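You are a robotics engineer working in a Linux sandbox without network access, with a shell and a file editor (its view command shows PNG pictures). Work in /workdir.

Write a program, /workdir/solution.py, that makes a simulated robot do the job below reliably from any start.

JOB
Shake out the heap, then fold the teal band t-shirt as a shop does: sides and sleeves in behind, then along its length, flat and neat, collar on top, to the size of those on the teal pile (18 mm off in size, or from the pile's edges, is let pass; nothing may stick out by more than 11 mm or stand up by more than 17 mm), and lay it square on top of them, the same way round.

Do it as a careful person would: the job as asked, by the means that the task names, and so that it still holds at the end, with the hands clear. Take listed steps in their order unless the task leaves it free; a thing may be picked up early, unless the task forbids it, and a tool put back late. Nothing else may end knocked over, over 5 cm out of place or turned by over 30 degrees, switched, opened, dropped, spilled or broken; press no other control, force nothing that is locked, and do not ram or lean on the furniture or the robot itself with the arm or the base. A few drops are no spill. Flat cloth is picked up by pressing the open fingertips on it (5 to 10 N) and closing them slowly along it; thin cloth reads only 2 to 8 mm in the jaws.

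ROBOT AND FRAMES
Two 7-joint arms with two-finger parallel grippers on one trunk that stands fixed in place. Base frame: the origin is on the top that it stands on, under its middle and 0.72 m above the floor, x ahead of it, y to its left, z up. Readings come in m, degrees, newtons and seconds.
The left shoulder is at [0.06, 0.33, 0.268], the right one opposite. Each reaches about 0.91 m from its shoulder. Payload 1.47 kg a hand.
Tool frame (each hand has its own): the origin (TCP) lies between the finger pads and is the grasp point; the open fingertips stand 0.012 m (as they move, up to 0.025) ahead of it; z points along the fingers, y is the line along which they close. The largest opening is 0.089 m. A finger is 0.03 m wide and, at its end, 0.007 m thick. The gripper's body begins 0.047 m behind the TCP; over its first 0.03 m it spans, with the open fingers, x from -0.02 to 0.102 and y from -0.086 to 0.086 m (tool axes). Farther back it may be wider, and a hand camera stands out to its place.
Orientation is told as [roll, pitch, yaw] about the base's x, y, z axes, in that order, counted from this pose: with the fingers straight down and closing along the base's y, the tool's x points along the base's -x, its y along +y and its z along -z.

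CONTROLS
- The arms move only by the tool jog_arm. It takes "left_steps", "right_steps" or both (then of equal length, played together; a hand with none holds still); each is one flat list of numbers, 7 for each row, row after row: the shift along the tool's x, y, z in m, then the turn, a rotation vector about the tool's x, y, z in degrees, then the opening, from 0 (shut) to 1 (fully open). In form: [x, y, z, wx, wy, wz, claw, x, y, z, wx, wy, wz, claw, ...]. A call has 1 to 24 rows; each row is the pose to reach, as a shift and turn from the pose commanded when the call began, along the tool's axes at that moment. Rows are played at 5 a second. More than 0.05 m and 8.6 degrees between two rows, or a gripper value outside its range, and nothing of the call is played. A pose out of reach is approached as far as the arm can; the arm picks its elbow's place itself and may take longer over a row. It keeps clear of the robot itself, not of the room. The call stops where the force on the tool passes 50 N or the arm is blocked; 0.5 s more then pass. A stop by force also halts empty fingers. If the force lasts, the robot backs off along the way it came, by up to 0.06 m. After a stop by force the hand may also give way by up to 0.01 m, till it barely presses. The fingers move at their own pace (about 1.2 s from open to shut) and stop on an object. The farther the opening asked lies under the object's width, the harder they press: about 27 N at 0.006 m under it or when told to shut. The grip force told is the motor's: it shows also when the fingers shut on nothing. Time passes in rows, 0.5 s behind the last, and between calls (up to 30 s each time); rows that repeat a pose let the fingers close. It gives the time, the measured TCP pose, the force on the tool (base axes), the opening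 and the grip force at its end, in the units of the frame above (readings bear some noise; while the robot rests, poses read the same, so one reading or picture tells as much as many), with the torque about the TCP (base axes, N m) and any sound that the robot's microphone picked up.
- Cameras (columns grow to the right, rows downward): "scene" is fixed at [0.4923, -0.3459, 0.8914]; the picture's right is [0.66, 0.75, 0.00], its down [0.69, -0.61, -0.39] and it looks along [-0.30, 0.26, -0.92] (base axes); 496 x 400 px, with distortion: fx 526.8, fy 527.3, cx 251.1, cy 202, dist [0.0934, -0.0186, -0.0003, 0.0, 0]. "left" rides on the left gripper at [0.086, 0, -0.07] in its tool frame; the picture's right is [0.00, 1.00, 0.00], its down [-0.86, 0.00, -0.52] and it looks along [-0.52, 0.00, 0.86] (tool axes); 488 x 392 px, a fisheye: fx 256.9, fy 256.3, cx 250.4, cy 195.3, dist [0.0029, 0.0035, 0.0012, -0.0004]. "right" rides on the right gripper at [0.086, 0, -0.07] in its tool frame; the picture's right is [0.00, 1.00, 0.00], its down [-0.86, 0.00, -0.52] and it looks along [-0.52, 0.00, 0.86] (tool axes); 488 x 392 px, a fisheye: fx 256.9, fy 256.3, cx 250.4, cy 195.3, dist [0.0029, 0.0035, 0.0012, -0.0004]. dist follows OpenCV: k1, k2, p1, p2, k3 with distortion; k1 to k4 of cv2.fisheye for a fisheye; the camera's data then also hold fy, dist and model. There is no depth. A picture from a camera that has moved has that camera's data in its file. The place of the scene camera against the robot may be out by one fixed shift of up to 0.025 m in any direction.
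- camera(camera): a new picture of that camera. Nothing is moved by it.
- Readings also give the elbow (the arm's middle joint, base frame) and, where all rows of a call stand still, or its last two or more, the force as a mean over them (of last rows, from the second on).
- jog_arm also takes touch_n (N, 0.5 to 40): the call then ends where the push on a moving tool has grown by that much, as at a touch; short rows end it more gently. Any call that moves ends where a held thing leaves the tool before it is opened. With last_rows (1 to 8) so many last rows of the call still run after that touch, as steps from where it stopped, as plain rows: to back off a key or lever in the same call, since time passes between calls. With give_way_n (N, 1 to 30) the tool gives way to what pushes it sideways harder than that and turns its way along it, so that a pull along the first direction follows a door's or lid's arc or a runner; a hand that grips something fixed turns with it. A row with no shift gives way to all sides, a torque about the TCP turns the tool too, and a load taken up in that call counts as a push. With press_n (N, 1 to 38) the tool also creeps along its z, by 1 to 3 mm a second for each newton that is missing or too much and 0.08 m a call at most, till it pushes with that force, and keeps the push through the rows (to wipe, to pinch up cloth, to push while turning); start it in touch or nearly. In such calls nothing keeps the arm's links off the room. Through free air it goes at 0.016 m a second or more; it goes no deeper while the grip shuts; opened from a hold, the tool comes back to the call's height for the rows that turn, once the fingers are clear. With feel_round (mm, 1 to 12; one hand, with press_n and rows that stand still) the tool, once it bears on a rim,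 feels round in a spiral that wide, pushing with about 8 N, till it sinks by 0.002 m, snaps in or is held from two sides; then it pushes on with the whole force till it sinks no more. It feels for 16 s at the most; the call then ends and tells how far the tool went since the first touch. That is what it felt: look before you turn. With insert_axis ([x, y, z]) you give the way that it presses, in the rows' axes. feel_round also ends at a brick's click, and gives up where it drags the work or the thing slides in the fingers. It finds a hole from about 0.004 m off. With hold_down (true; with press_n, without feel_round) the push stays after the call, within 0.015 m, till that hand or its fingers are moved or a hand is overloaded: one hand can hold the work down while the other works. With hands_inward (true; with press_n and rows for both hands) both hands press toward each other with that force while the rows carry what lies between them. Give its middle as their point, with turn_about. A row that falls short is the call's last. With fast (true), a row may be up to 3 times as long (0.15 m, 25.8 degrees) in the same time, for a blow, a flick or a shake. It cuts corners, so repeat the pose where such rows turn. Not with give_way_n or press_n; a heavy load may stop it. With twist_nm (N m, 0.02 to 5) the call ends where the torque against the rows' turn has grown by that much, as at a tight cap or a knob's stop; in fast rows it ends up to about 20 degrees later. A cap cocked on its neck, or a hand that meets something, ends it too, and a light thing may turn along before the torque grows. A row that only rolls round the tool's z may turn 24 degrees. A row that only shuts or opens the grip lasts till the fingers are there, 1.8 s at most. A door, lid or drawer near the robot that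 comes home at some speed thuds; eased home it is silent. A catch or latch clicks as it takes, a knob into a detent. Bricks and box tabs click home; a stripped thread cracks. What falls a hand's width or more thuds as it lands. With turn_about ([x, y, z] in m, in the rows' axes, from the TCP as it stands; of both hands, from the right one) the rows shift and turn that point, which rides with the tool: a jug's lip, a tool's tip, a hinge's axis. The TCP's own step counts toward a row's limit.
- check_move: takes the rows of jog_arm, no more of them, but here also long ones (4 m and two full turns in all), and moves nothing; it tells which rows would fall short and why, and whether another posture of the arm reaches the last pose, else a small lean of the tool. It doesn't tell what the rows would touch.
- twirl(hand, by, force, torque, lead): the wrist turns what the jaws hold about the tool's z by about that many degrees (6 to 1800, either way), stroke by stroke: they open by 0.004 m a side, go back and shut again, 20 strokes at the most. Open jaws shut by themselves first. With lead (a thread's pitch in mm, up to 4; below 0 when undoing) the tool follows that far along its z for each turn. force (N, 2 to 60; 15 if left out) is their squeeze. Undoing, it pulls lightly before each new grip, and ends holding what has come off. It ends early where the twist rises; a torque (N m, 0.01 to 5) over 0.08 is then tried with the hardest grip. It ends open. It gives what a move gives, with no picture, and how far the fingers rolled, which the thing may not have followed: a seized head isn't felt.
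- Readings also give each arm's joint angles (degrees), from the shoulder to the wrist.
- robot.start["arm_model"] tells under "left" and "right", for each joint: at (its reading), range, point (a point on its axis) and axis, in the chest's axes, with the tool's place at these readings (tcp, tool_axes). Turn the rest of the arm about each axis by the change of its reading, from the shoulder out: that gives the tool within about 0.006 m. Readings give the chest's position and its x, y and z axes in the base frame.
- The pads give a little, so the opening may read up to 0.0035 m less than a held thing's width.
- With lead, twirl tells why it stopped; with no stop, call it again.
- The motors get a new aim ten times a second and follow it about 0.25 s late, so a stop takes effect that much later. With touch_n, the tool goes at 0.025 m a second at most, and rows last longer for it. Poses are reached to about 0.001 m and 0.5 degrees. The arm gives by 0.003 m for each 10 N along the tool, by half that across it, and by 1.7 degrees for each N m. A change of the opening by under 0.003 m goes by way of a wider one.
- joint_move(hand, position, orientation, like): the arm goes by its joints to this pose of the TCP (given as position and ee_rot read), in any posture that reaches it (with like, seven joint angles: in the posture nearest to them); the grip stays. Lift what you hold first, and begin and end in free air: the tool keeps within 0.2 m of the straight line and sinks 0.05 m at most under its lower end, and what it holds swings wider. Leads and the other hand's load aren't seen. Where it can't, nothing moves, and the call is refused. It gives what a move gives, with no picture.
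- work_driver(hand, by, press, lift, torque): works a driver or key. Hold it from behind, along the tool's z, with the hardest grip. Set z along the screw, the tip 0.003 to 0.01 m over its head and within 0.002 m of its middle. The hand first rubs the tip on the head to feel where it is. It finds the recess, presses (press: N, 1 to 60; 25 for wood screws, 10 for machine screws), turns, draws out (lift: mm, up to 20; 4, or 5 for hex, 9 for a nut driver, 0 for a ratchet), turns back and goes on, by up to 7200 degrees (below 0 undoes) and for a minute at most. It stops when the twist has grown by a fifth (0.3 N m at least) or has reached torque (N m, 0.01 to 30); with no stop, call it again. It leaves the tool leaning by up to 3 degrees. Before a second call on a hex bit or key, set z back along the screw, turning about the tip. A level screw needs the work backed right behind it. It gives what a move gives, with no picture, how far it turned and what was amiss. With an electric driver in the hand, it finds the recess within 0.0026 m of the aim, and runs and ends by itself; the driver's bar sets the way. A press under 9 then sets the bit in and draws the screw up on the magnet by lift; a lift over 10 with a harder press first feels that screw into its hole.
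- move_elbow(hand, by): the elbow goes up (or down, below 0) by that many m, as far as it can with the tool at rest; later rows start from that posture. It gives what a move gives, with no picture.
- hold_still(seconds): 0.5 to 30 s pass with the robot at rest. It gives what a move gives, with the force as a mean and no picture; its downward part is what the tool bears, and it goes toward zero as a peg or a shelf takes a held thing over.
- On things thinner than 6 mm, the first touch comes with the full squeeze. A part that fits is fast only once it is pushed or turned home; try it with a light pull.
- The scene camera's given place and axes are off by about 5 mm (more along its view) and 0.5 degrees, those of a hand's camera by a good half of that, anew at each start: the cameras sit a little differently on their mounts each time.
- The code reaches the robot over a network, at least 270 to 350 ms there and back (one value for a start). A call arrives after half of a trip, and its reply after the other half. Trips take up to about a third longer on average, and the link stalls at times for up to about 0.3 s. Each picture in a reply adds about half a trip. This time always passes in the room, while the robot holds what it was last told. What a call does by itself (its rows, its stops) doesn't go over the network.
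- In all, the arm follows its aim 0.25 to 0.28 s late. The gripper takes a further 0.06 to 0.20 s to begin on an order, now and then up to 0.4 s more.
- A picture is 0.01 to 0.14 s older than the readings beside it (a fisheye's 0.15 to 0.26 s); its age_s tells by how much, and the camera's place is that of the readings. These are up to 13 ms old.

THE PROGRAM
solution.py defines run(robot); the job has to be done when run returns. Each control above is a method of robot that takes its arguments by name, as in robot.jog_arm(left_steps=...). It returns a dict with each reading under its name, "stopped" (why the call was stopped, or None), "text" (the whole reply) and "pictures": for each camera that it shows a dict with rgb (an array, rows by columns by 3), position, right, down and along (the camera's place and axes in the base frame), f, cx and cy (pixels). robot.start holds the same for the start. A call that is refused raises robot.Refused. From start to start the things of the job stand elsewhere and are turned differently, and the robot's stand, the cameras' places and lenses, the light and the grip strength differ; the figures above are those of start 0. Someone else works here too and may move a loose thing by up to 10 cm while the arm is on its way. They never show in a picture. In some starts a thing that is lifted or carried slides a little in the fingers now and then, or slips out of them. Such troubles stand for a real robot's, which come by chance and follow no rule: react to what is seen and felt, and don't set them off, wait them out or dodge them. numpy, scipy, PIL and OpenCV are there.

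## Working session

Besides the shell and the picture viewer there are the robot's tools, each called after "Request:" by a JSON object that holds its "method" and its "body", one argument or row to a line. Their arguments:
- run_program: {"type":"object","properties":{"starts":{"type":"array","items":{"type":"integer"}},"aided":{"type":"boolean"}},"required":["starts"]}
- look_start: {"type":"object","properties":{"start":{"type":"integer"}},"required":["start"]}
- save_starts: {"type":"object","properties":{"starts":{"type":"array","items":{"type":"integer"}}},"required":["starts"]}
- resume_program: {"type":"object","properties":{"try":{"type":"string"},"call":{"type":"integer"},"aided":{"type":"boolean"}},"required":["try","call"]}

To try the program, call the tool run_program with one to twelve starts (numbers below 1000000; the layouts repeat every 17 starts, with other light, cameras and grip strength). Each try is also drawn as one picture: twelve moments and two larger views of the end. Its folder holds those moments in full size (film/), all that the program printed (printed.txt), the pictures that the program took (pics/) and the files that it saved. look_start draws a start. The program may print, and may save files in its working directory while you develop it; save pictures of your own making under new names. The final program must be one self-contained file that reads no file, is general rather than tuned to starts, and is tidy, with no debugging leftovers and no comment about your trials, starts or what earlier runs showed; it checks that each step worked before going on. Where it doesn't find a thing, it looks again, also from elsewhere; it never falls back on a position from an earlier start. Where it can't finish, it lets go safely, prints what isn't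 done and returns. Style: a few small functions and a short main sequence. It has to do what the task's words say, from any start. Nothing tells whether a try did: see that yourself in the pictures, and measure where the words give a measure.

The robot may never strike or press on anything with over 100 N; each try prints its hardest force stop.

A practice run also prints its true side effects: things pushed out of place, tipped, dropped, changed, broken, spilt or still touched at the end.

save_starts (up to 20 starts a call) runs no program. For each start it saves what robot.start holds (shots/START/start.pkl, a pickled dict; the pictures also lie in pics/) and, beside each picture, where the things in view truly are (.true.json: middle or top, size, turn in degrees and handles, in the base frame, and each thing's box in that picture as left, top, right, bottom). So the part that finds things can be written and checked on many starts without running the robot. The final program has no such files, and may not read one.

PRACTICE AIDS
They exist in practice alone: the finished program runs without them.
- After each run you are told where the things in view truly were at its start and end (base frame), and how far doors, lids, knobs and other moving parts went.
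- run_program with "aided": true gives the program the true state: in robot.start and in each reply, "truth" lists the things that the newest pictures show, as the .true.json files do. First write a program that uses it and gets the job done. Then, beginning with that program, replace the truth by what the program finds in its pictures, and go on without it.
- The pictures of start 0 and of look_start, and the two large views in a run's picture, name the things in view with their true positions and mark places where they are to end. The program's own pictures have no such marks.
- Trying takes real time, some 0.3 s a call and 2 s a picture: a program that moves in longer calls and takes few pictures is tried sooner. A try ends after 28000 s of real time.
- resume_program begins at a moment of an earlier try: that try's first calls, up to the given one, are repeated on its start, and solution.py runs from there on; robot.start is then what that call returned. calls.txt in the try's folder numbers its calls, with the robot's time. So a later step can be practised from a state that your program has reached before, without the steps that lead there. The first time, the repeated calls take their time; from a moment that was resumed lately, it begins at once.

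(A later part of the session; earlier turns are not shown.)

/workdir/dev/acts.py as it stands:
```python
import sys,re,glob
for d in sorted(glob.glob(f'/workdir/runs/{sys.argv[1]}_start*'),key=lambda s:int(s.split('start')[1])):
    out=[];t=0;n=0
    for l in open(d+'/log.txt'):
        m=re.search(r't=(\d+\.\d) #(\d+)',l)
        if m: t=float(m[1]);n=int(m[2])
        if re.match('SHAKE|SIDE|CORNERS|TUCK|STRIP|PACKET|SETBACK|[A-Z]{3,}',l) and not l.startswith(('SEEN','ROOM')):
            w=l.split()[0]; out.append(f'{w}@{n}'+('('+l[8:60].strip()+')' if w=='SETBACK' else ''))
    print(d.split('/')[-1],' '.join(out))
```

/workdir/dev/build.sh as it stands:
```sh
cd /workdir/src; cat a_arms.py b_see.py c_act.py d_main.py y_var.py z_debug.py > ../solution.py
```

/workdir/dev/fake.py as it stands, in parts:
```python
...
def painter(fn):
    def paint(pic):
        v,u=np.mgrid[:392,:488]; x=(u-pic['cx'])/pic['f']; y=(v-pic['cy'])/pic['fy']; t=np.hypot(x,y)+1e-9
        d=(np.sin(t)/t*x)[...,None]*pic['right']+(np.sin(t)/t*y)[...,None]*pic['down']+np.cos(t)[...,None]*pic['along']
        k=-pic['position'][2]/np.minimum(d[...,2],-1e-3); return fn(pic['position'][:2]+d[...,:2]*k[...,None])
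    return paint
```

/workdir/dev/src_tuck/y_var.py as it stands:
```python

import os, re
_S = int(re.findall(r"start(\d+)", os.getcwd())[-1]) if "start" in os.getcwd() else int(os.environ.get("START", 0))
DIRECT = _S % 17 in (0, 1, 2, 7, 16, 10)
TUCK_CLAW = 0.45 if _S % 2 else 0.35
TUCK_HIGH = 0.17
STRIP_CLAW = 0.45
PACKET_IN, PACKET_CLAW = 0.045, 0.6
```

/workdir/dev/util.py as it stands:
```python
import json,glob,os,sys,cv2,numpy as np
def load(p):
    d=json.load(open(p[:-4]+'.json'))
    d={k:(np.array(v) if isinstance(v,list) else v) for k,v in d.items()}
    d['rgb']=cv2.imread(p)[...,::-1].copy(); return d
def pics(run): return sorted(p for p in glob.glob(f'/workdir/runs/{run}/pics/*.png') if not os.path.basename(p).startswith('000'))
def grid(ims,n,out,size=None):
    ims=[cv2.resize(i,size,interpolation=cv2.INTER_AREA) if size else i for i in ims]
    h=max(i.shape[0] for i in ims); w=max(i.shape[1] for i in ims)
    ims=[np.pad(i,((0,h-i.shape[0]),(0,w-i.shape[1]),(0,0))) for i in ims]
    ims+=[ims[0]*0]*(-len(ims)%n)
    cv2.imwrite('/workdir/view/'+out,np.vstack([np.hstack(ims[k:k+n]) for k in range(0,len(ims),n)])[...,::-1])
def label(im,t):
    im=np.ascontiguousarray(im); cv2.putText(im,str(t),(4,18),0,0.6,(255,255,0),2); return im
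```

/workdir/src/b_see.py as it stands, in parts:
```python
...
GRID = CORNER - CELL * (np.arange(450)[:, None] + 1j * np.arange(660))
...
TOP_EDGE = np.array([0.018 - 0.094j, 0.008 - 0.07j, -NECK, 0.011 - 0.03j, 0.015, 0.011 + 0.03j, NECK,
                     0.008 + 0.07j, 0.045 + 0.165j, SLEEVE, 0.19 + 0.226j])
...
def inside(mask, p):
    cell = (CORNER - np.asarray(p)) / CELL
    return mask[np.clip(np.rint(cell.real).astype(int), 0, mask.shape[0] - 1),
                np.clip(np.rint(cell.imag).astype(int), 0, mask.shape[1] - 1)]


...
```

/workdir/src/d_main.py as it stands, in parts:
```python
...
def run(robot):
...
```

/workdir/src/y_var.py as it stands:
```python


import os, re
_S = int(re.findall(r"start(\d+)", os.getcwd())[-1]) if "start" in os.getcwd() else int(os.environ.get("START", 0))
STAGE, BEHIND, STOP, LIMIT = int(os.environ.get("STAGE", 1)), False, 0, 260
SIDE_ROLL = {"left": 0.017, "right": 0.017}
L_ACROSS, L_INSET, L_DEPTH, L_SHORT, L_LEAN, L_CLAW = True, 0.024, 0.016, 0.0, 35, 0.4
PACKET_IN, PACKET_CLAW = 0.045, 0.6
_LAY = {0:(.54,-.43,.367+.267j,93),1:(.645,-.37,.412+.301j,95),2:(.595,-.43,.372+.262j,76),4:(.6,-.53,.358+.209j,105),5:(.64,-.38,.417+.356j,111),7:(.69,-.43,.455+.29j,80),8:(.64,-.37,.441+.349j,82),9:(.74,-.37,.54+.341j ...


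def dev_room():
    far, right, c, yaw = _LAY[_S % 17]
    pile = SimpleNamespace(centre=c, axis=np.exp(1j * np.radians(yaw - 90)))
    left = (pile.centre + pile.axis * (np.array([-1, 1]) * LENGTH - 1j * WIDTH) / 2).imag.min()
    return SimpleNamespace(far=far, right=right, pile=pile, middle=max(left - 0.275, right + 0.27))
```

```bash
cd /workdir; cat > dev/dry.py <<'E'
import sys,os; sys.path[:0]=['/workdir/dev','/workdir']
os.environ['START']=sys.argv[1]; os.environ['STAGE']='0'
import numpy as np, cv2, fake, solution as S
start=int(sys.argv[1]); collar=-1; quiet=len(sys.argv)<3
far,right,pc,yaw=S._LAY[start%17]; pa=np.exp(1j*np.radians(yaw-90))
half=np.r_[S.TOP_EDGE[4:],0.19+0.174j,S.HEM,0.48]
fold=np.array([0.015,0.011+0.03j,S.NECK,0.008+0.07j,0.023+0.1075j,0.48+0.1075j,0.48])
def shape(a,b,x,y,ink=True):
    ax=-1j*collar; P=np.r_[a,b.conj()[::-1]]; P=P if (1j*ax).real>0 else P.conj()
    return x+1j*y+(P-0.24)*ax, ink and x+1j*y+(0.15-0.24)*ax
state={'k':-1}
def shapes(m):
    circ=np.exp(1j*np.linspace(0,6.28,20))
    x=np.clip(far-.38,.23,.26)+.1
    return [(far-.13-.2j+0.1*circ,None),(far-.13-.2j+0.1*circ,None),(0.38+1j*m+0.06*circ.real+0.15j*circ.imag,None),(0.38+1j*(m-.05)+0.06*circ.real+0.18j*circ.imag,None),
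      (np.array([.22+.25j,.27-.25j,.48+.05j])+1j*m,None), shape(half,half,0.37,m), shape(half,fold,x,m,None), shape(fold,fold,x,m,None),
      (x+1j*(m+.12)+np.array([.107+.122j,.107-.122j,-.107-.122j,-.107+.122j]),x+1j*(m+.09))]
def paint(xy):
    z=xy[...,0]+1j*xy[...,1]; im=np.zeros(z.shape+(3,),'u1'); im[:]=(110,75,45)
    im[(z.real<far)&(z.imag>right)]=(165,145,120)
    l=(z-pc)/pa/ (1+0.041/0.42); im[(abs(l.real)<.122)&(abs(l.imag)<.1075)]=(42,88,75); im[abs(l-.04)<.03]=(220,180,100)
    if state['k']>=0:
        P,ink=shapes(state['m'])[min(state['k'],8)]; m=np.zeros(S.GRID.shape,'u1'); c=(S.CORNER-P)/S.CELL
        cv2.fillPoly(m,[np.c_[c.imag,c.real].round().astype('i4')],1); im[S.inside(m,z)>0]=(58,94,80)
        if ink: im[abs(z-ink)<.03]=(220,180,100)
    return im
fs=S.find_shirt
def find(arms,room,*a):
    state['k']+=1; state['m']=room.middle; return fs(arms,room,*a)
S.find_shirt=find
class F(fake.Fake):
    def jog_arm(s,**k):
        if 'touch_n' in k:
            for h in s.p: k[h+'_steps']=k[h+'_steps'][:14]
        return super().jog_arm(**k)
    def out(s,**k):
        r=super().out(**k); r['text']=''; r['stopped']=None; r['truth']=[]
        for h in s.p:
            if abs(s.q[h][6])>165: print('  !! J7',h,s.n,s.q[h].round())
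        return r
say=S.say
if quiet: S.say=lambda *a: None if str(a[0]).startswith(('  [','SEEN','ROOM')) else print(str(a[0]),*[x for x in a[1:] if isinstance(x,Exception)],'call',rb.n,'t',round(rb.r['time']))
rb=F(start%17,fake.painter(paint)); S.run(rb); print('time',rb.r['time'])
E
sh dev/build.sh; timeout 500 python dev/dry.py 1 2>&1 | head -70
```

```text
SHAKE call 3 t 5
CORNERS call 27 t 66
SIDE call 37 t 91
FOLD call 47 t 115
STRIP call 52 t 128
  !! arms close call 55 row 12 0.013 [0.45 0.06 0.17] [0.28 0.06 0.17]
  !! arms close call 55 row 14 -0.013 [0.45 0.11 0.13] [0.28 0.1  0.13]
  !! arms close call 55 row 16 -0.02 [0.45 0.13 0.07] [0.28 0.13 0.07]
  !! arms close call 55 row 17 -0.015 [0.45 0.14 0.04] [0.28 0.14 0.04]
  !! arms close call 56 row 0 -0.015 [0.45 0.14 0.04] [0.28 0.14 0.04]
  !! arms close call 56 row 1 -0.024 [0.45 0.16 0.08] [0.28 0.16 0.08]
  !! arms close call 57 row 0 -0.032 [0.45 0.16 0.12] [0.28 0.16 0.12]
  !! arms close call 57 row 2 -0.044 [0.45 0.16 0.21] [0.28 0.16 0.21]
  !! IK call 57 row 4 right [0.277 0.158 0.3  ] 0.009 1.1 [ 75.  55. -12.  23.  -6. 133. -28.]
  !! arms close call 57 row 4 -0.039 [0.45 0.16 0.3 ] [0.28 0.16 0.3 ]
  !! IK call 57 row 6 right [0.292 0.106 0.334] 0.01 1.3 [ 67.  63. -11.  -3.  -4. 146. -22.]
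  !! IK call 57 row 8 right [0.306 0.054 0.368] 0.037 4.6 [ 62.  57. -10.  -3.  -3. 148. -16.]
  !! arms close call 57 row 8 -0.003 [0.4  0.22 0.34] [0.31 0.05 0.37]
  !! IK call 57 row 10 right [0.321 0.002 0.402] 0.059 7.1 [ 56.  51.  -9.  -3.  -2. 149. -11.]
  !! IK call 57 row 12 right [ 0.336 -0.05   0.436] 0.075 9.0 [ 49.  45.  -8.  -3.  -0. 149.  -7.]
  !! IK call 57 row 14 right [ 0.35  -0.103  0.47 ] 0.084 10.2 [ 40.  38.  -8.  -3.   3. 149.  -3.]
  !! IK call 57 row 16 right [ 0.365 -0.155  0.504] 0.087 10.8 [ 29.  33.  -8.  -3.   9. 147.  -0.]
PACKET call 57 t 145
  !! IK call 58 row 0 right [ 0.349 -0.123  0.48 ] 0.096 11.9 [ 35.  35. -16.  -3.  14. 148.   8.]
  !! IK call 58 row 2 right [ 0.318 -0.06   0.433] 0.107 13.3 [ 46.  41. -26.  -3.  23. 147.  26.]
  !! IK call 58 row 4 right [0.286 0.004 0.386] 0.107 13.9 [ 55.  48. -36.  -3.  33. 144.  43.]
  !! arms close call 58 row 4 -0.011 [0.41 0.19 0.36] [0.29 0.   0.39]
  !! IK call 58 row 6 right [0.255 0.067 0.338] 0.099 13.6 [ 61.  55. -44.  -3.  43. 140.  59.]
  !! arms close call 58 row 6 -0.078 [0.46 0.13 0.33] [0.25 0.07 0.34]
  !! IK call 58 row 8 right [0.239 0.099 0.27 ] 0.106 15.5 [ 64.  63. -51.  -3.  52. 135.  66.]
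  !! arms close call 58 row 8 -0.049 [0.48 0.1  0.27] [0.24 0.1  0.27]
  !! IK call 58 row 10 right [0.239 0.099 0.18 ] 0.128 19.5 [ 64.  72. -59.  -3.  59. 129.  66.]
  !! arms close call 58 row 10 -0.083 [0.48 0.1  0.18] [0.24 0.1  0.18]
  !! IK call 58 row 12 right [0.257 0.099 0.096] 0.134 21.4 [ 62.  82. -64.  -3.  65. 121.  65.]
  !! arms close call 58 row 12 -0.066 [0.47 0.1  0.1 ] [0.26 0.1  0.1 ]
  !! IK call 58 row 14 right [0.274 0.099 0.045] 0.132 21.5 [ 60.  88. -69.  -3.  68. 115.  63.]
  !! arms close call 58 row 14 -0.058 [0.45 0.1  0.04] [0.27 0.1  0.04]
  !! IK call 59 row 0 right [0.274 0.099 0.045] 0.132 21.5 [ 60.  87. -72.  -3.  71. 115.  63.]
  !! arms close call 59 row 0 -0.058 [0.45 0.1  0.04] [0.27 0.1  0.04]
  !! IK call 59 row 2 right [0.274 0.099 0.045] 0.132 21.5 [ 60.  87. -74.  -3.  74. 115.  63.]
  !! arms close call 59 row 2 -0.058 [0.45 0.1  0.04] [0.27 0.1  0.04]
  !! IK call 60 row 0 right [0.274 0.082 0.073] 0.14 22.5 [ 59.  84. -76.  -3.  76. 119.  62.]
  !! arms close call 60 row 0 -0.064 [0.45 0.08 0.07] [0.27 0.08 0.07]
  !! IK call 60 row 2 right [0.274 0.049 0.13 ] 0.153 23.6 [ 57.  77. -77.  -3.  77. 128.  60.]
  !! arms close call 60 row 2 -0.09 [0.45 0.05 0.13] [0.27 0.05 0.13]
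  !! IK call 60 row 4 right [0.274 0.016 0.186] 0.163 23.6 [ 54.  69. -78.  -3.  79. 135.  57.]
  !! arms close call 60 row 4 -0.083 [0.45 0.02 0.19] [0.27 0.02 0.19]
  !! IK call 60 row 6 right [ 0.274 -0.018  0.243] 0.168 22.5 [ 51.  61. -79.  -3.  81. 142.  54.]
  !! arms close call 60 row 6 -0.052 [ 0.45 -0.02  0.24] [ 0.27 -0.02  0.24]
  !! IK call 60 row 8 right [ 0.274 -0.051  0.3  ] 0.166 20.4 [ 48.  52. -80.  -3.  82. 149.  51.]
  !! arms close call 60 row 8 -0.075 [ 0.45 -0.05  0.3 ] [ 0.27 -0.05  0.3 ]
  !! IK call 61 row 0 right [ 0.284 -0.037  0.3  ] 0.155 19.6 [ 48.  53. -81.  -3.  83. 147.  45.]
  !! arms close call 61 row 0 -0.078 [ 0.46 -0.02  0.3 ] [ 0.28 -0.04  0.3 ]
  !! IK call 61 row 2 right [ 0.307 -0.01   0.3  ] 0.133 17.7 [ 48.  55. -81.  -3.  83. 143.  33.]
  !! arms close call 61 row 2 -0.069 [0.47 0.04 0.3 ] [ 0.31 -0.01  0.3 ]
  !! IK call 61 row 4 right [0.333 0.019 0.3  ] 0.11 15.3 [ 47.  57. -82.  -3.  83. 139.  21.]
  !! arms close call 61 row 4 -0.059 [0.48 0.1  0.3 ] [0.33 0.02 0.3 ]
  !! IK call 61 row 6 right [0.363 0.049 0.3  ] 0.085 12.5 [ 47.  59. -82.  -3.  83. 134.   9.]
  !! arms close call 61 row 6 -0.057 [0.49 0.16 0.3 ] [0.36 0.05 0.3 ]
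  !! IK call 61 row 8 right [0.395 0.082 0.3  ] 0.06 9.1 [ 47.  60. -82.  -3.  83. 129.  -4.]
  !! arms close call 61 row 8 -0.042 [0.5  0.22 0.3 ] [0.4  0.08 0.3 ]
  !! IK call 61 row 10 right [0.43  0.118 0.3  ] 0.033 5.2 [ 46.  62. -82.  -3.  83. 123. -16.]
  !! arms close call 61 row 10 -0.017 [0.5  0.28 0.3 ] [0.43 0.12 0.3 ]
  !! IK call 61 row 12 right [0.466 0.157 0.3  ] 0.008 1.3 [ 46.  64. -82.  -3.  83. 117. -28.]
  !! arms close call 61 row 12 0.008 [0.5  0.33 0.3 ] [0.47 0.16 0.3 ]
  !! IK call 61 row 14 right [0.491 0.186 0.299] 0.008 1.4 [ 46.  65. -82.  -3.  83. 107. -37.]
  !! IK call 61 row 16 right [0.517 0.218 0.298] 0.008 1.3 [ 46.  67. -82.  -3.  83.  98. -46.]
  !! IK call 62 row 0 right [0.518 0.218 0.276] 0.007 1.2 [ 46.  69. -82.  -3.  83.  98. -46.]
  !! IK call 62 row 2 right [0.502 0.218 0.236] 0.008 1.2 [ 47.  72. -82.  -3.  83. 100. -45.]
  !! IK call 62 row 4 right [0.471 0.217 0.201] 0.009 1.5 [ 49.  74. -82.  -3.  83. 104. -43.]
```

```bash
cd /workdir; sed -i 's/True, 0.024, 0.016, 0.0, 35, 0.4/True, 0.024, 0.016, 0.0, 10, 0.4/' src/y_var.py; sh dev/build.sh; for s in 1 0 16 4 10 9; do echo == $s; timeout 500 python dev/dry.py $s 2>&1 | head -20; done
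```

```text
== 1
SHAKE call 3 t 5
CORNERS call 27 t 66
SIDE call 37 t 91
FOLD call 47 t 115
STRIP call 52 t 128
  !! arms close call 57 row 4 0.016 [0.45 0.13 0.3 ] [0.28 0.13 0.3 ]
PACKET call 57 t 145
  !! arms close call 58 row 14 0.014 [0.45 0.1  0.04] [0.27 0.1  0.04]
  !! arms close call 59 row 0 0.014 [0.45 0.1  0.04] [0.27 0.1  0.04]
  !! arms close call 59 row 2 0.014 [0.45 0.1  0.04] [0.27 0.1  0.04]
  !! arms close call 60 row 0 0.014 [0.45 0.08 0.07] [0.27 0.08 0.07]
  !! arms close call 60 row 2 0.014 [0.45 0.05 0.13] [0.27 0.05 0.13]
  !! arms close call 60 row 4 0.014 [0.45 0.02 0.19] [0.27 0.02 0.19]
  !! arms close call 60 row 6 0.014 [ 0.45 -0.02  0.24] [ 0.27 -0.02  0.24]
  !! arms close call 60 row 8 0.014 [ 0.45 -0.05  0.3 ] [ 0.27 -0.05  0.3 ]
  !! arms close call 61 row 0 0.014 [ 0.46 -0.02  0.3 ] [ 0.28 -0.04  0.3 ]
  !! arms close call 61 row 2 0.014 [0.47 0.04 0.3 ] [ 0.31 -0.01  0.3 ]
  !! arms close call 61 row 4 0.014 [0.48 0.1  0.3 ] [0.33 0.02 0.3 ]
  !! arms close call 61 row 6 0.014 [0.49 0.16 0.3 ] [0.36 0.05 0.3 ]
  !! arms close call 61 row 8 0.014 [0.5  0.22 0.3 ] [0.4  0.08 0.3 ]
== 0
SHAKE call 3 t 5
CORNERS call 27 t 66
SIDE call 37 t 92
FOLD call 47 t 116
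STRIP call 52 t 128
PACKET call 57 t 145
  !! arms close call 58 row 14 0.016 [0.42 0.07 0.04] [0.24 0.07 0.04]
  !! arms close call 59 row 0 0.016 [0.42 0.07 0.04] [0.24 0.07 0.04]
  !! arms close call 59 row 2 0.016 [0.42 0.07 0.04] [0.24 0.07 0.04]
  !! arms close call 60 row 0 0.016 [0.42 0.05 0.07] [0.24 0.05 0.07]
  !! arms close call 60 row 2 0.016 [0.42 0.02 0.13] [0.24 0.02 0.13]
  !! arms close call 60 row 4 0.016 [ 0.42 -0.01  0.19] [ 0.24 -0.01  0.19]
  !! arms close call 60 row 6 0.016 [ 0.42 -0.05  0.24] [ 0.24 -0.05  0.24]
  !! arms close call 60 row 8 0.016 [ 0.42 -0.08  0.3 ] [ 0.24 -0.08  0.3 ]
  !! arms close call 61 row 0 0.016 [ 0.43 -0.05  0.3 ] [ 0.25 -0.07  0.3 ]
  !! arms close call 61 row 2 0.016 [0.44 0.02 0.3 ] [ 0.28 -0.04  0.3 ]
  !! arms close call 61 row 4 0.016 [0.45 0.08 0.3 ] [ 0.3  -0.01  0.3 ]
  !! arms close call 61 row 6 0.016 [0.46 0.14 0.3 ] [0.33 0.02 0.3 ]
  !! arms close call 61 row 8 0.016 [0.46 0.2  0.3 ] [0.36 0.06 0.3 ]
  !! arms close call 61 row 10 0.016 [0.47 0.26 0.3 ] [0.4 0.1 0.3]
== 16
SHAKE call 3 t 5
CORNERS call 27 t 67
SIDE call 37 t 93
FOLD call 47 t 117
STRIP call 52 t 130
  !! IK call 53 row 16 left [ 0.446 -0.405  0.313] 0.011 1.4 [ 57.  62.  13.  23.   0.  61. -31.]
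PACKET call 58 t 148
  !! arms close call 59 row 14 0.016 [ 0.42 -0.01  0.06] [ 0.24 -0.01  0.06]
  !! arms close call 59 row 15 0.015 [ 0.42 -0.01  0.04] [ 0.24 -0.01  0.04]
  !! arms close call 60 row 0 0.015 [ 0.42 -0.01  0.04] [ 0.24 -0.01  0.04]
  !! arms close call 60 row 2 0.015 [ 0.42 -0.01  0.04] [ 0.24 -0.01  0.04]
  !! arms close call 61 row 0 0.015 [ 0.42 -0.03  0.07] [ 0.24 -0.03  0.07]
  !! arms close call 61 row 2 0.015 [ 0.42 -0.06  0.13] [ 0.24 -0.06  0.13]
  !! arms close call 61 row 4 0.015 [ 0.42 -0.1   0.19] [ 0.24 -0.1   0.19]
  !! arms close call 61 row 6 0.015 [ 0.42 -0.13  0.24] [ 0.24 -0.13  0.24]
  !! arms close call 61 row 8 0.015 [ 0.42 -0.16  0.3 ] [ 0.24 -0.16  0.3 ]
  !! arms close call 62 row 0 0.015 [ 0.43 -0.13  0.3 ] [ 0.25 -0.15  0.3 ]
  !! arms close call 62 row 2 0.016 [ 0.44 -0.07  0.3 ] [ 0.27 -0.11  0.3 ]
  !! arms close call 62 row 4 0.016 [ 0.44 -0.    0.3 ] [ 0.28 -0.08  0.3 ]
  !! arms close call 62 row 6 0.016 [0.45 0.06 0.3 ] [ 0.31 -0.05  0.3 ]
== 4
SHAKE call 3 t 5
CORNERS call 27 t 68
SIDE call 37 t 93
FOLD call 47 t 118
STRIP call 52 t 131
  !! IK call 53 row 16 left [ 0.446 -0.403  0.313] 0.01 1.3 [ 57.  62.  13.  23.   0.  61. -31.]
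PACKET call 58 t 149
  !! arms close call 59 row 14 0.016 [ 0.42 -0.01  0.06] [ 0.24 -0.01  0.06]
  !! arms close call 59 row 15 0.016 [ 0.42 -0.01  0.04] [ 0.24 -0.01  0.04]
  !! arms close call 60 row 0 0.016 [ 0.42 -0.01  0.04] [ 0.24 -0.01  0.04]
  !! arms close call 60 row 2 0.016 [ 0.42 -0.01  0.04] [ 0.24 -0.01  0.04]
  !! arms close call 61 row 0 0.016 [ 0.42 -0.03  0.07] [ 0.24 -0.03  0.07]
  !! arms close call 61 row 2 0.016 [ 0.42 -0.06  0.13] [ 0.24 -0.06  0.13]
  !! arms close call 61 row 4 0.016 [ 0.42 -0.09  0.19] [ 0.24 -0.09  0.19]
  !! arms close call 61 row 6 0.016 [ 0.42 -0.13  0.24] [ 0.24 -0.13  0.24]
  !! arms close call 61 row 8 0.016 [ 0.42 -0.16  0.3 ] [ 0.24 -0.16  0.3 ]
  !! arms close call 62 row 0 0.016 [ 0.43 -0.13  0.3 ] [ 0.25 -0.15  0.3 ]
  !! arms close call 62 row 2 0.016 [ 0.44 -0.06  0.3 ] [ 0.27 -0.12  0.3 ]
  !! arms close call 62 row 4 0.016 [0.44 0.   0.3 ] [ 0.29 -0.09  0.3 ]
  !! arms close call 62 row 6 0.016 [0.45 0.06 0.3 ] [ 0.32 -0.06  0.3 ]
== 10
SHAKE call 3 t 5
CORNERS call 27 t 67
SIDE call 37 t 92
FOLD call 47 t 116
STRIP call 52 t 130
  !! IK call 53 row 16 left [ 0.478 -0.354  0.275] 0.012 1.9 [ 52.  63.  14.  23.  -0.  70. -34.]
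PACKET call 57 t 146
  !! arms close call 58 row 14 0.014 [0.45 0.04 0.06] [0.27 0.04 0.06]
  !! arms close call 58 row 15 0.014 [0.45 0.04 0.04] [0.27 0.04 0.04]
  !! arms close call 59 row 0 0.014 [0.45 0.04 0.04] [0.27 0.04 0.04]
  !! arms close call 59 row 2 0.014 [0.45 0.04 0.04] [0.27 0.04 0.04]
  !! arms close call 60 row 0 0.014 [0.45 0.02 0.07] [0.27 0.02 0.07]
  !! arms close call 60 row 2 0.014 [ 0.45 -0.01  0.13] [ 0.27 -0.01  0.13]
  !! arms close call 60 row 4 0.014 [ 0.45 -0.04  0.19] [ 0.27 -0.04  0.19]
  !! arms close call 60 row 6 0.014 [ 0.45 -0.08  0.24] [ 0.27 -0.08  0.24]
  !! arms close call 60 row 8 0.014 [ 0.45 -0.11  0.3 ] [ 0.27 -0.11  0.3 ]
  !! arms close call 61 row 0 0.014 [ 0.46 -0.08  0.3 ] [ 0.29 -0.1   0.3 ]
  !! arms close call 61 row 2 0.014 [ 0.49 -0.02  0.3 ] [ 0.32 -0.07  0.3 ]
  !! arms close call 61 row 4 0.014 [0.51 0.04 0.3 ] [ 0.36 -0.04  0.3 ]
  !! arms close call 61 row 6 0.014 [0.53 0.09 0.3 ] [ 0.4  -0.02  0.3 ]
== 9
SHAKE call 3 t 5
CORNERS call 27 t 67
SIDE call 37 t 92
FOLD call 47 t 116
STRIP call 52 t 129
  !! arms close call 55 row 16 0.02 [0.44 0.14 0.08] [0.28 0.14 0.08]
  !! arms close call 55 row 17 0.016 [0.44 0.15 0.05] [0.28 0.15 0.05]
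  !! arms close call 56 row 0 0.016 [0.44 0.15 0.05] [0.28 0.15 0.05]
  !! arms close call 56 row 1 0.014 [0.44 0.15 0.09] [0.28 0.15 0.09]
  !! arms close call 57 row 0 0.013 [0.44 0.15 0.13] [0.28 0.15 0.13]
  !! arms close call 57 row 2 0.013 [0.44 0.15 0.22] [0.28 0.15 0.22]
  !! arms close call 57 row 4 0.012 [0.44 0.15 0.3 ] [0.28 0.15 0.3 ]
PACKET call 57 t 145
  !! arms close call 58 row 14 0.014 [0.45 0.12 0.04] [0.27 0.12 0.04]
  !! arms close call 59 row 0 0.014 [0.45 0.12 0.04] [0.27 0.12 0.04]
  !! arms close call 59 row 2 0.014 [0.45 0.12 0.04] [0.27 0.12 0.04]
  !! arms close call 60 row 0 0.014 [0.45 0.1  0.07] [0.27 0.1  0.07]
  !! arms close call 60 row 2 0.014 [0.45 0.07 0.13] [0.27 0.07 0.13]
  !! arms close call 60 row 4 0.014 [0.45 0.04 0.19] [0.27 0.04 0.19]
  !! arms close call 60 row 6 0.014 [0.45 0.   0.24] [0.27 0.   0.24]
```

```bash
cd /workdir; python dev/acts.py 010; sed -n 44,54p runs/010_start1/calls.txt | cut -c1-200
```

```text
010_start0 SHAKE@8 SETBACK@25(the shirt hangs too short) SHAKE@31 CORNERS@65 SIDE@77 SETBACK@87(stopped in row 9 (right hand): the force on the tool)
010_start1 SHAKE@8 SIDE@37 SIDE@49 TUCK@61 STRIP@69
010_start2 SHAKE@8 SETBACK@35(stopped in row 10 (right hand): the force on the too) SHAKE@40 SETBACK@47(the shirt hangs too short) SHAKE@53 SIDE@72 SETBACK@82(stopped in row 12 (right hand): the force on the too)
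010_start4 SHAKE@8 CORNERS@39 SIDE@51 SIDE@63 TUCK@75 STRIP@83 PACKET@97
010_start5 SHAKE@8 SIDE@37 SIDE@49 TUCK@61 STRIP@69 PACKET@83
010_start7 SHAKE@8 SIDE@37 SIDE@49 TUCK@61 STRIP@69
010_start8 SHAKE@8 SETBACK@15(a hand holds no cloth) SHAKE@17 CORNERS@46 SIDE@58 SIDE@70
010_start9 SHAKE@8 SIDE@37 SIDE@49 TUCK@61 STRIP@69 PACKET@83
010_start10 SHAKE@8 SIDE@37 CORNERS@49 CORNERS@61 SETBACK@64(a hand holds no cloth) CORNERS@66 SETBACK@69(a hand holds no cloth) CORNERS@71 SETBACK@74(a hand holds no cloth) CORNERS@76 SETBACK@79(a hand holds no cloth) CORNERS@81 SETBACK@84(a hand holds no cloth)
010_start12 SHAKE@8 SIDE@37 SIDE@49 TUCK@61 STRIP@69 PACKET@83
010_start14 SHAKE@8 CORNERS@37 SIDE@49 TUCK@61 STRIP@69 PACKET@83
010_start16 SHAKE@8 SETBACK@18(stopped in row 6 (left hand): the held thing left th) SHAKE@20 SETBACK@49(stopped in row 11 (right hand): the force on the too) SHAKE@54 SETBACK@56(stopped in row 16 (right hand): the force on the too) SHAKE@58 SETBACK@60(stopped in row 15 (right hand): the force on the too) SHAKE@62 SETBACK@64(stopped in row 16 (right hand): the force on the too) SHAKE@66 SETBACK@68(stopped in row 16 (right hand): the force on the too) SHAKE@70 SETBACK@87(stopped in row 14 (right hand): the force on the too)
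44 111.7 s jog_arm
45 114.3 s jog_arm
46 114.7 s camera
47 119.3 s jog_arm
48 121.2 s jog_arm
49 125.5 s jog_arm
50 125.8 s camera
51 129.9 s jog_arm
52 133.0 s jog_arm
53 136.8 s jog_arm
54 138.8 s jog_arm
```

Request:
{"method": "resume_program", "body": {
  "try": "010_start1",
  "call": 49,
  "aided": true
}}

```text
start 1: the program crashed; ended at 200 s after 33 calls; force stops 2, the hardest at 78 N; side effects: none; picture: runs/011_start1/film.png
truly, at the start (base frame, m): teal band t-shirt middle [0.527, -0.137, 0.035], its own corners (two of the hem, then the upper outer ends) [[0.448, -0.117, 0.002], [0.527, -0.113, 0.001], [0.523, -0.237, 0.001], [0.482, -0.053, 0.003]], the middle of its top edge [0.607, -0.206, 0.002], 17% lying open
truly, at the end (base frame, m): teal band t-shirt middle [0.284, 0.091, 0.016], its own corners (two of the hem, then the upper outer ends) [[0.232, 0.129, 0.006], [0.358, 0.136, 0.005], [0.287, 0.158, 0.001], [0.327, 0.175, 0.008]], the middle of its top edge [0.306, 0.12, 0.026], 23% lying open; folded teal t-shirt middle [0.412, 0.301, 0.031], turned 95.0 degrees
truly, parts that move: office chair seat turns from 0 (shut) to 90 (open) degrees: 0 at the start, 0 to 0 on the way, 0 at the end
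Traceback (most recent call last):
  File "solution.py", line 726, in run
    _run(Logged(robot))
    ~~~~^^^^^^^^^^^^^^^
  File "solution.py", line 661, in run
    finish(arms, room, STAGE, axis)
    ~~~~~~^^^^^^^^^^^^^^^^^^^^^^^^^
  File "solution.py", line 647, in finish
    arms.go({"right": [(arms.pos["right"] + 0.1 * UP,), view("right", 0.36 - 0.1j, 0.3)], "left": [(arms.pos["left"] + 0.1 * UP,), view("left", room.pile.centre - 0.06, 0.35)]})
    ~~~~~~~^^^^^^^^^^^^^^^^^^^^^^^^^^^^^^^^^^^^^^^^^^^^^^^^^^^^^^^^^^^^^^^^^^^^^^^^^^^^^^^^^^^^^^^^^^^^^^^^^^^^^^^^^^^^^^^^^^^^^^^^^^^^^^^^^^^^^^^^^^^^^^^^^^^^^^^^^^^^^^^^^^^^^^
  File "solution.py", line 114, in go
    self.play({hand: poses[1:] for hand, poses in rows.items()}, **options)
    ~~~~~~~~~^^^^^^^^^^^^^^^^^^^^^^^^^^^^^^^^^^^^^^^^^^^^^^^^^^^^^^^^^^^^^^
  File "solution.py", line 98, in play
    raise Setback(stopped)
<run_path>.Setback: stopped in row 6 (right hand): the force on the tool passed its limit at 78 N (the readings are from after the stop) (hand on the other arm); the commanded pose is now the measured one
```

```bash
cd /workdir; cut -c1-330 runs/011_start1/log.txt; ls runs/011_start1/pics
```

```text
ROOM namespace(far=0.645, right=-0.37, pile=namespace(centre=(0.412+0.301j), axis=np.complex128(0.9961946980917455+0.08715574274765817j)), middle=np.float64(-0.09172393066007697))
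  [1305] t=126.8 #1 jog_arm 2   L [0.2951, 0.3295, 0.4231] F[0.1, 0.2, -0.1] w88.9 q[-6, -52, 3, 127, 3, 94, -4] R [0.3655, -0.1559, 0.5033] F[-0.3, -0.4, 0.2] w88.7 q[36, -28, -4, 101, -3, 92, 2]
  [1307] t=-1.0 #2 camera  {'camera': 'right'} 
     truth {'centre': [0.382, -0.13, 0.004], 'corners': [[0.244, -0.328, 0.007], [0.616, -0.275, 0.006], [0.55, 0.102, 0.005], [0.254, 0.145, 0.007]], 'top_z': 0.028, 'own_corners': [[0.54, 0.104, 0.002], [0.27, 0.14, 0.022], [0.376, -0.246, 0.01], [0.616, -0.275, 0.006]], 'lies_open': 0.79, 'neck': [0.334, -0.346, 0.002]}
SEEN area 0.149 up True {'cost': 0.0055, 'neck': (0.3359-0.3522j), 'top_axis': (0.0753+0.9972j), 'hem': (0.5524+0.1106j), 'low_axis': (0.1083+0.9941j), 'sign': -1, 'axis': (0.0896+0.996j), 'out': (0.996-0.0896j), 'top': 0.0015, 'low': 0.0018, 'gap': 0.0004} (np.complex128(0.2529594658869311+0.15403689968485548j), np.complex128(0
SIDE
  [1327] t=133.0 #3 jog_arm 19   L [0.4862, 0.1024, 0.0315] F[-0.1, 0.8, 1.0] w40.7 q[19, 21, 9, 126, -6, 34, -63] R [0.4523, -0.3178, 0.0332] F[0.0, -0.6, -0.4] w40.0 q[44, 11, -40, 145, 14, 27, -93]
  [1363] t=136.0 #4 jog_arm 3 {'press_n': 7}  L [0.4879, 0.1018, 0.0274] F[0.2, -0.2, 6.4] w3.9 q[19, 22, 9, 125, -6, 33, -63] R [0.4544, -0.3174, 0.027] F[-0.5, 0.4, 6.5] w4.0 q[42, 12, -38, 144, 17, 27, -95]
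  [1411] t=139.1 #5 jog_arm 11   L [0.4511, 0.1202, 0.4767] F[0.0, -0.5, -0.8] w3.9 q[17, 1, 11, 74, 0, 105, -62] R [0.4478, -0.3007, 0.4778] F[-0.7, -0.3, -1.0] w4.0 q[46, -12, -34, 86, -8, 105, -79]
  [1433] t=141.0 #6 jog_arm 9 {'touch_n': 2.5} stopped in row 3 (right hand): the force on the tool changed by as much as was asked; the commanded pose now lies on the row's line, as far along as the tool got L [0.4509, 0.1347, 0.478] F[0.4, -2.4, -0.7] w3.9 q[16, 0, 10, 75, 0, 105, -64] R [0.4483, -0.3176, 0.4779] F[-0.3, 1.9, 
  [1449] t=142.1 #7 jog_arm 1   L [0.4502, 0.1253, 0.4792] F[0.1, -0.7, -0.8] w3.9 q[17, 1, 11, 74, 0, 106, -62] R [0.4499, -0.3063, 0.4802] F[-0.2, 0.0, 0.4] w4.0 q[45, -12, -34, 85, -7, 105, -80]
  [1474] t=144.1 #8 jog_arm 4 {'fast': True}  L [0.4492, 0.1238, 0.483] F[-0.2, -0.4, 0.8] w3.9 q[17, 1, 11, 73, 0, 106, -62] R [0.4525, -0.3058, 0.4805] F[0.0, 1.9, 0.0] w4.0 q[45, -12, -34, 84, -7, 105, -80]
  [1498] t=146.2 #9 jog_arm 6   L [0.6275, 0.1434, 0.4069] F[1.0, -0.4, 0.9] w3.9 q[13, 24, 8, 58, -4, 92, -62] R [0.6856, -0.2857, 0.4085] F[0.8, -0.1, -1.1] w4.0 q[30, 28, -41, 59, 20, 85, -103]
  [1501] t=-1.0 #10 camera  {'camera': 'scene'} 
     truth {'centre': [0.662, -0.107, 0.253], 'corners': [[0.69, -0.335, 0.343], [0.704, -0.335, 0.235], [0.643, 0.148, 0.346], [0.616, 0.143, 0.123]], 'top_z': 0.399, 'own_corners': [[0.633, 0.147, 0.344], [0.618, 0.141, 0.113], [0.657, -0.225, 0.021], [0.703, -0.234, 0.242]], 'lies_open': 0.12, 'neck': [0.7, -0.323, 0.285]}
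  [1550] t=150.8 #11 jog_arm 15   L [0.1992, 0.1246, 0.0378] F[0.1, -0.3, 0.5] w3.9 q[35, -20, 27, 173, 20, 27, -39] R [0.2631, -0.3055, 0.038] F[0.3, 0.3, -1.1] w4.0 q[35, -26, -37, 173, -25, 40, -74]
  [1572] t=152.6 #12 jog_arm 2   L [0.1998, 0.1236, 0.0765] F[-0.1, 0.8, 0.9] w36.1 q[36, -30, 25, 171, 20, 39, -40] R [0.2704, -0.3044, 0.0771] F[0.3, 0.3, -0.2] w36.0 q[36, -35, -35, 170, -24, 52, -73]
  [1576] t=157.2 #13 jog_arm 15   L [0.2955, 0.3294, 0.4225] F[0.1, 0.2, -0.6] w88.7 q[-2, -52, 1, 127, 1, 94, -1] R [0.3645, -0.1563, 0.5041] F[-0.1, -0.6, -0.4] w88.6 q[24, -28, 4, 101, 2, 93, -3]
  [1579] t=-1.0 #14 camera  {'camera': 'right'} 
     truth {'centre': [0.351, -0.111, 0.004], 'corners': [[0.249, -0.336, 0.012], [0.598, -0.197, 0.001], [0.463, 0.158, 0.002], [0.181, 0.128, 0.012]], 'top_z': 0.02, 'own_corners': [[0.236, 0.129, 0.008], [0.453, 0.158, 0.002], [0.598, -0.197, 0.001], [0.388, -0.237, 0.01]], 'lies_open': 0.77, 'neck': [0.351, -0.334, 0.002]}
SEEN area 0.145 up False {'cost': 0.0034, 'neck': (0.3481-0.3408j), 'top_axis': (-0.1292+0.9916j), 'hem': (0.461+0.1691j), 'low_axis': (-0.1534+0.9882j), 'sign': -1, 'axis': (-0.1294+0.9916j), 'out': (0.9916+0.1294j), 'top': 0.002, 'low': 0.0023, 'gap': 0.0117, 'report': (array([0.0063, 0.0061]), np.float64(0.0062174197879391185
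FOLD
  [1596] t=162.4 #15 jog_arm 15   L [0.4543, 0.1422, 0.0312] F[0.4, -0.1, -0.1] w39.9 q[2, 16, 22, 136, -12, 30, 42] R [0.58, -0.1799, 0.0321] F[0.0, 0.0, -0.2] w39.4 q[16, 29, 0, 112, 0, 38, 9]
  [1623] t=164.6 #16 jog_arm 3 {'press_n': 7}  L [0.4552, 0.1404, 0.0269] F[0.3, -1.3, 6.8] w3.6 q[2, 17, 22, 135, -13, 30, 42] R [0.5821, -0.1785, 0.0271] F[0.0, -0.4, 6.9] w3.5 q[16, 30, 0, 112, 0, 37, 9]
  [1671] t=167.7 #17 jog_arm 11   L [0.3599, 0.1279, 0.0378] F[0.7, -1.0, 0.3] w3.6 q[5, 3, 29, 151, -4, 26, 44] R [0.322, -0.2134, 0.0397] F[0.3, 0.6, 1.5] w3.5 q[20, -10, 5, 166, 2, 25, 16]
  [1676] t=-1.0 #18 camera  {'camera': 'scene'} 
     truth {'centre': [0.317, -0.107, 0.008], 'corners': [[0.265, -0.329, 0.011], [0.422, -0.328, 0.002], [0.354, 0.158, 0.011], [0.176, 0.125, 0.009]], 'top_z': 0.031, 'own_corners': [[0.233, 0.13, 0.008], [0.364, 0.138, 0.011], [0.34, -0.214, 0.012], [0.395, -0.22, 0.014]], 'lies_open': 0.48, 'neck': [0.367, -0.322, 0.002]}
  [1685] t=-1.0 #19 camera  {'camera': 'left'} 
     truth {'centre': [0.317, -0.107, 0.008], 'corners': [[0.265, -0.329, 0.011], [0.422, -0.328, 0.002], [0.354, 0.158, 0.011], [0.176, 0.125, 0.009]], 'top_z': 0.031, 'own_corners': [[0.233, 0.13, 0.008], [0.364, 0.138, 0.011], [0.34, -0.214, 0.012], [0.395, -0.22, 0.014]], 'lies_open': 0.48, 'neck': [0.367, -0.322, 0.002]}
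  [1694] t=-1.0 #20 camera  {'camera': 'right'} 
     truth {'centre': [0.317, -0.107, 0.008], 'corners': [[0.265, -0.329, 0.011], [0.422, -0.328, 0.002], [0.354, 0.158, 0.011], [0.176, 0.125, 0.009]], 'top_z': 0.031, 'own_corners': [[0.233, 0.13, 0.008], [0.364, 0.138, 0.011], [0.34, -0.214, 0.012], [0.395, -0.22, 0.014]], 'lies_open': 0.48, 'neck': [0.367, -0.322, 0.002]}
  [1721] t=171.1 #21 jog_arm 2   L [0.3606, 0.1292, 0.0776] F[-0.4, -0.1, 0.0] w35.6 q[5, -5, 29, 150, 4, 35, 39] R [0.3227, -0.2128, 0.0804] F[0.7, 0.2, 0.1] w35.8 q[20, -20, 4, 164, 2, 36, 15]
  [1726] t=175.0 #22 jog_arm 11   L [0.2929, 0.3272, 0.4252] F[-0.8, 0.4, -0.1] w88.7 q[5, -52, -2, 127, -2, 94, 4] R [0.3669, -0.1528, 0.5023] F[0.2, 0.0, 1.0] w88.7 q[25, -26, 3, 100, 2, 93, -2]
  [1728] t=-1.0 #23 camera  {'camera': 'right'} 
     truth {'centre': [0.316, -0.107, 0.008], 'corners': [[0.265, -0.329, 0.011], [0.422, -0.328, 0.002], [0.349, 0.156, 0.003], [0.176, 0.125, 0.009]], 'top_z': 0.035, 'own_corners': [[0.233, 0.13, 0.008], [0.359, 0.136, 0.011], [0.339, -0.229, 0.017], [0.396, -0.22, 0.014]], 'lies_open': 0.48, 'neck': [0.367, -0.322, 0.002]}
STRIP {'centre': (0.3143-0.0881j), 'axis': (-0.1736+0.9848j), 'length': 0.4798, 'width': 0.1908}
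  [1741] t=181.0 #24 jog_arm 23   L [0.4141, -0.2947, 0.0365] F[8.3, 1.5, 1.3] w34.4 q[41, 53, 23, 83, -18, 28, -12] R [0.2768, -0.311, 0.038] F[-7.5, -1.3, -0.9] w34.4 q[40, -27, -46, 173, -33, 38, -73]
  [1775] t=183.5 #25 jog_arm 3 {'press_n': 8}  L [0.408, -0.3021, 0.0312] F[0.3, 2.6, 6.6] w3.9 q[42, 54, 23, 82, -19, 28, -12] R [0.2815, -0.3113, 0.0285] F[-0.3, 0.5, 6.6] w3.8 q[42, -23, -47, 172, -33, 34, -73]
  [1878] t=189.4 #26 jog_arm 18   L [0.3348, 0.1408, 0.0468] F[-1.3, -0.2, 1.8] w3.9 q[99, -17, -76, 161, -25, 20, -34] R [0.2099, 0.1308, 0.0481] F[-0.4, -0.2, 0.3] w3.8 q[70, 24, 4, 115, -7, 50, -21]
  [1883] t=-1.0 #27 camera  {'camera': 'scene'} 
     truth {'centre': [0.284, 0.091, 0.014], 'corners': [[0.21, -0.037, 0.024], [0.397, -0.005, 0.02], [0.351, 0.179, 0.02], [0.19, 0.166, 0.02]], 'top_z': 0.045, 'own_corners': [[0.232, 0.129, 0.005], [0.359, 0.136, 0.003], [0.286, 0.159, 0.001], [0.325, 0.177, 0.007]], 'lies_open': 0.22, 'neck': [0.306, 0.122, 0.025]}
  [1896] t=-1.0 #28 camera  {'camera': 'left'} 
     truth {'centre': [0.284, 0.091, 0.014], 'corners': [[0.21, -0.037, 0.024], [0.397, -0.005, 0.02], [0.351, 0.179, 0.02], [0.19, 0.166, 0.02]], 'top_z': 0.045, 'own_corners': [[0.232, 0.129, 0.005], [0.359, 0.136, 0.003], [0.286, 0.159, 0.001], [0.325, 0.177, 0.007]], 'lies_open': 0.22, 'neck': [0.306, 0.121, 0.025]}
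  [1906] t=-1.0 #29 camera  {'camera': 'right'} 
     truth {'centre': [0.284, 0.091, 0.014], 'corners': [[0.21, -0.037, 0.024], [0.397, -0.005, 0.02], [0.351, 0.179, 0.02], [0.19, 0.166, 0.02]], 'top_z': 0.045, 'own_corners': [[0.232, 0.129, 0.005], [0.359, 0.136, 0.003], [0.286, 0.159, 0.001], [0.325, 0.177, 0.007]], 'lies_open': 0.22, 'neck': [0.306, 0.121, 0.025]}
  [1940] t=192.9 #30 jog_arm 2   L [0.3348, 0.1481, 0.0862] F[1.2, -0.9, -0.5] w35.2 q[84, -27, -61, 160, -31, 32, -29] R [0.2066, 0.1373, 0.0872] F[-0.3, 0.8, 0.0] w35.8 q[70, 21, 4, 113, -7, 56, -21]
  [1951] t=195.2 #31 jog_arm 15  stopped in row 8 (right hand): the force on the tool passed its limit at 57 N (the readings are from after the stop); the commanded pose is now the measured one L [0.3343, 0.1503, 0.3171] F[2.6, -0.1, -0.9] w86.4 q[76, -45, -33, 135, -20, 76, -17] R [0.1999, 0.1314, 0.3184] F[-3.6, 1.0, 1.0] w60.
SETBACK stopped in row 8 (right hand): the force on the tool passed its limit at 57 N (the readings are from after the stop); the commanded pose is now the measured one
  [1953] t=197.8 #32 jog_arm 2   L [0.3305, 0.1559, 0.3553] F[1.0, -0.3, 0.0] w35.5 q[76, -46, -30, 130, -19, 82, -18] R [0.2013, 0.1372, 0.3549] F[0.1, 0.0, -0.2] w35.8 q[70, 10, 6, 83, -5, 95, -24]
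  [1955] t=199.7 #33 jog_arm 12  stopped in row 6 (right hand): the force on the tool passed its limit at 78 N (the readings are from after the stop) (hand on the other arm); the commanded pose is now the measured one L [0.3395, 0.1549, 0.4408] F[10.5, -7.5, 2.1] w71.8 q[74, -34, -25, 110, -16, 96, -7] R [0.2023, 0.1104, 0.4364]
070_right.json
070_right.png
080_scene.json
080_scene.png
085_right.json
085_right.png
090_scene.json
090_scene.png
091_left.json
091_left.png
092_right.json
092_right.png
095_right.json
095_right.png
100_scene.json
100_scene.png
101_left.json
101_left.png
102_right.json
102_right.png
```

View /workdir/runs/011_start1/film.png

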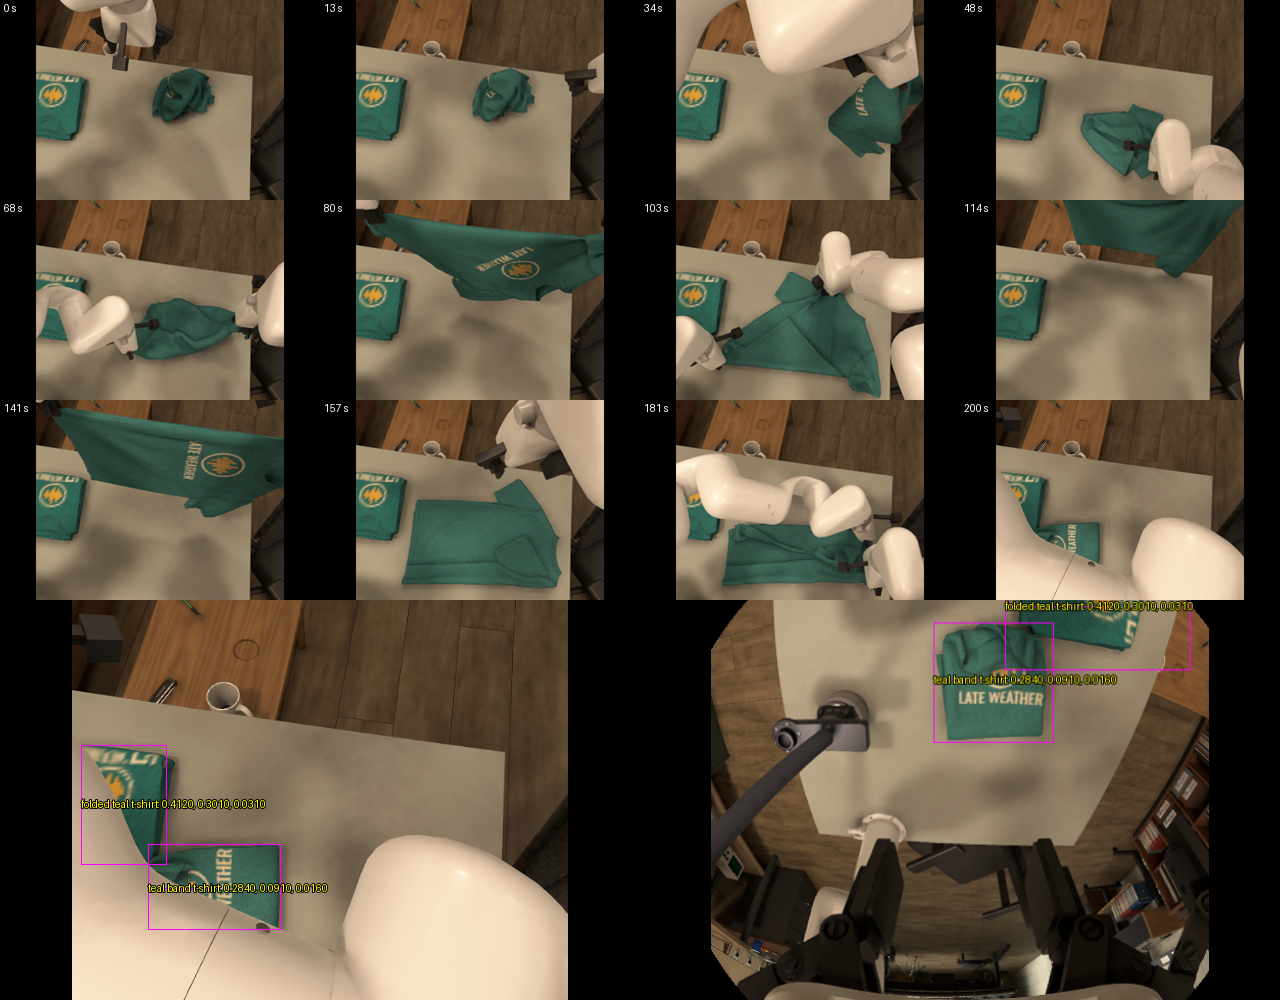

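```bash
cd /workdir; python - <<'E'
import sys; sys.path[:0]=['/workdir/dev','/workdir']
from util import *
ps=pics('011_start1')[-8:]
grid([label(load(p)['rgb'],os.path.basename(p)) for p in ps],4,'a.png',(490,395))
E
```

```text
(no output)
```

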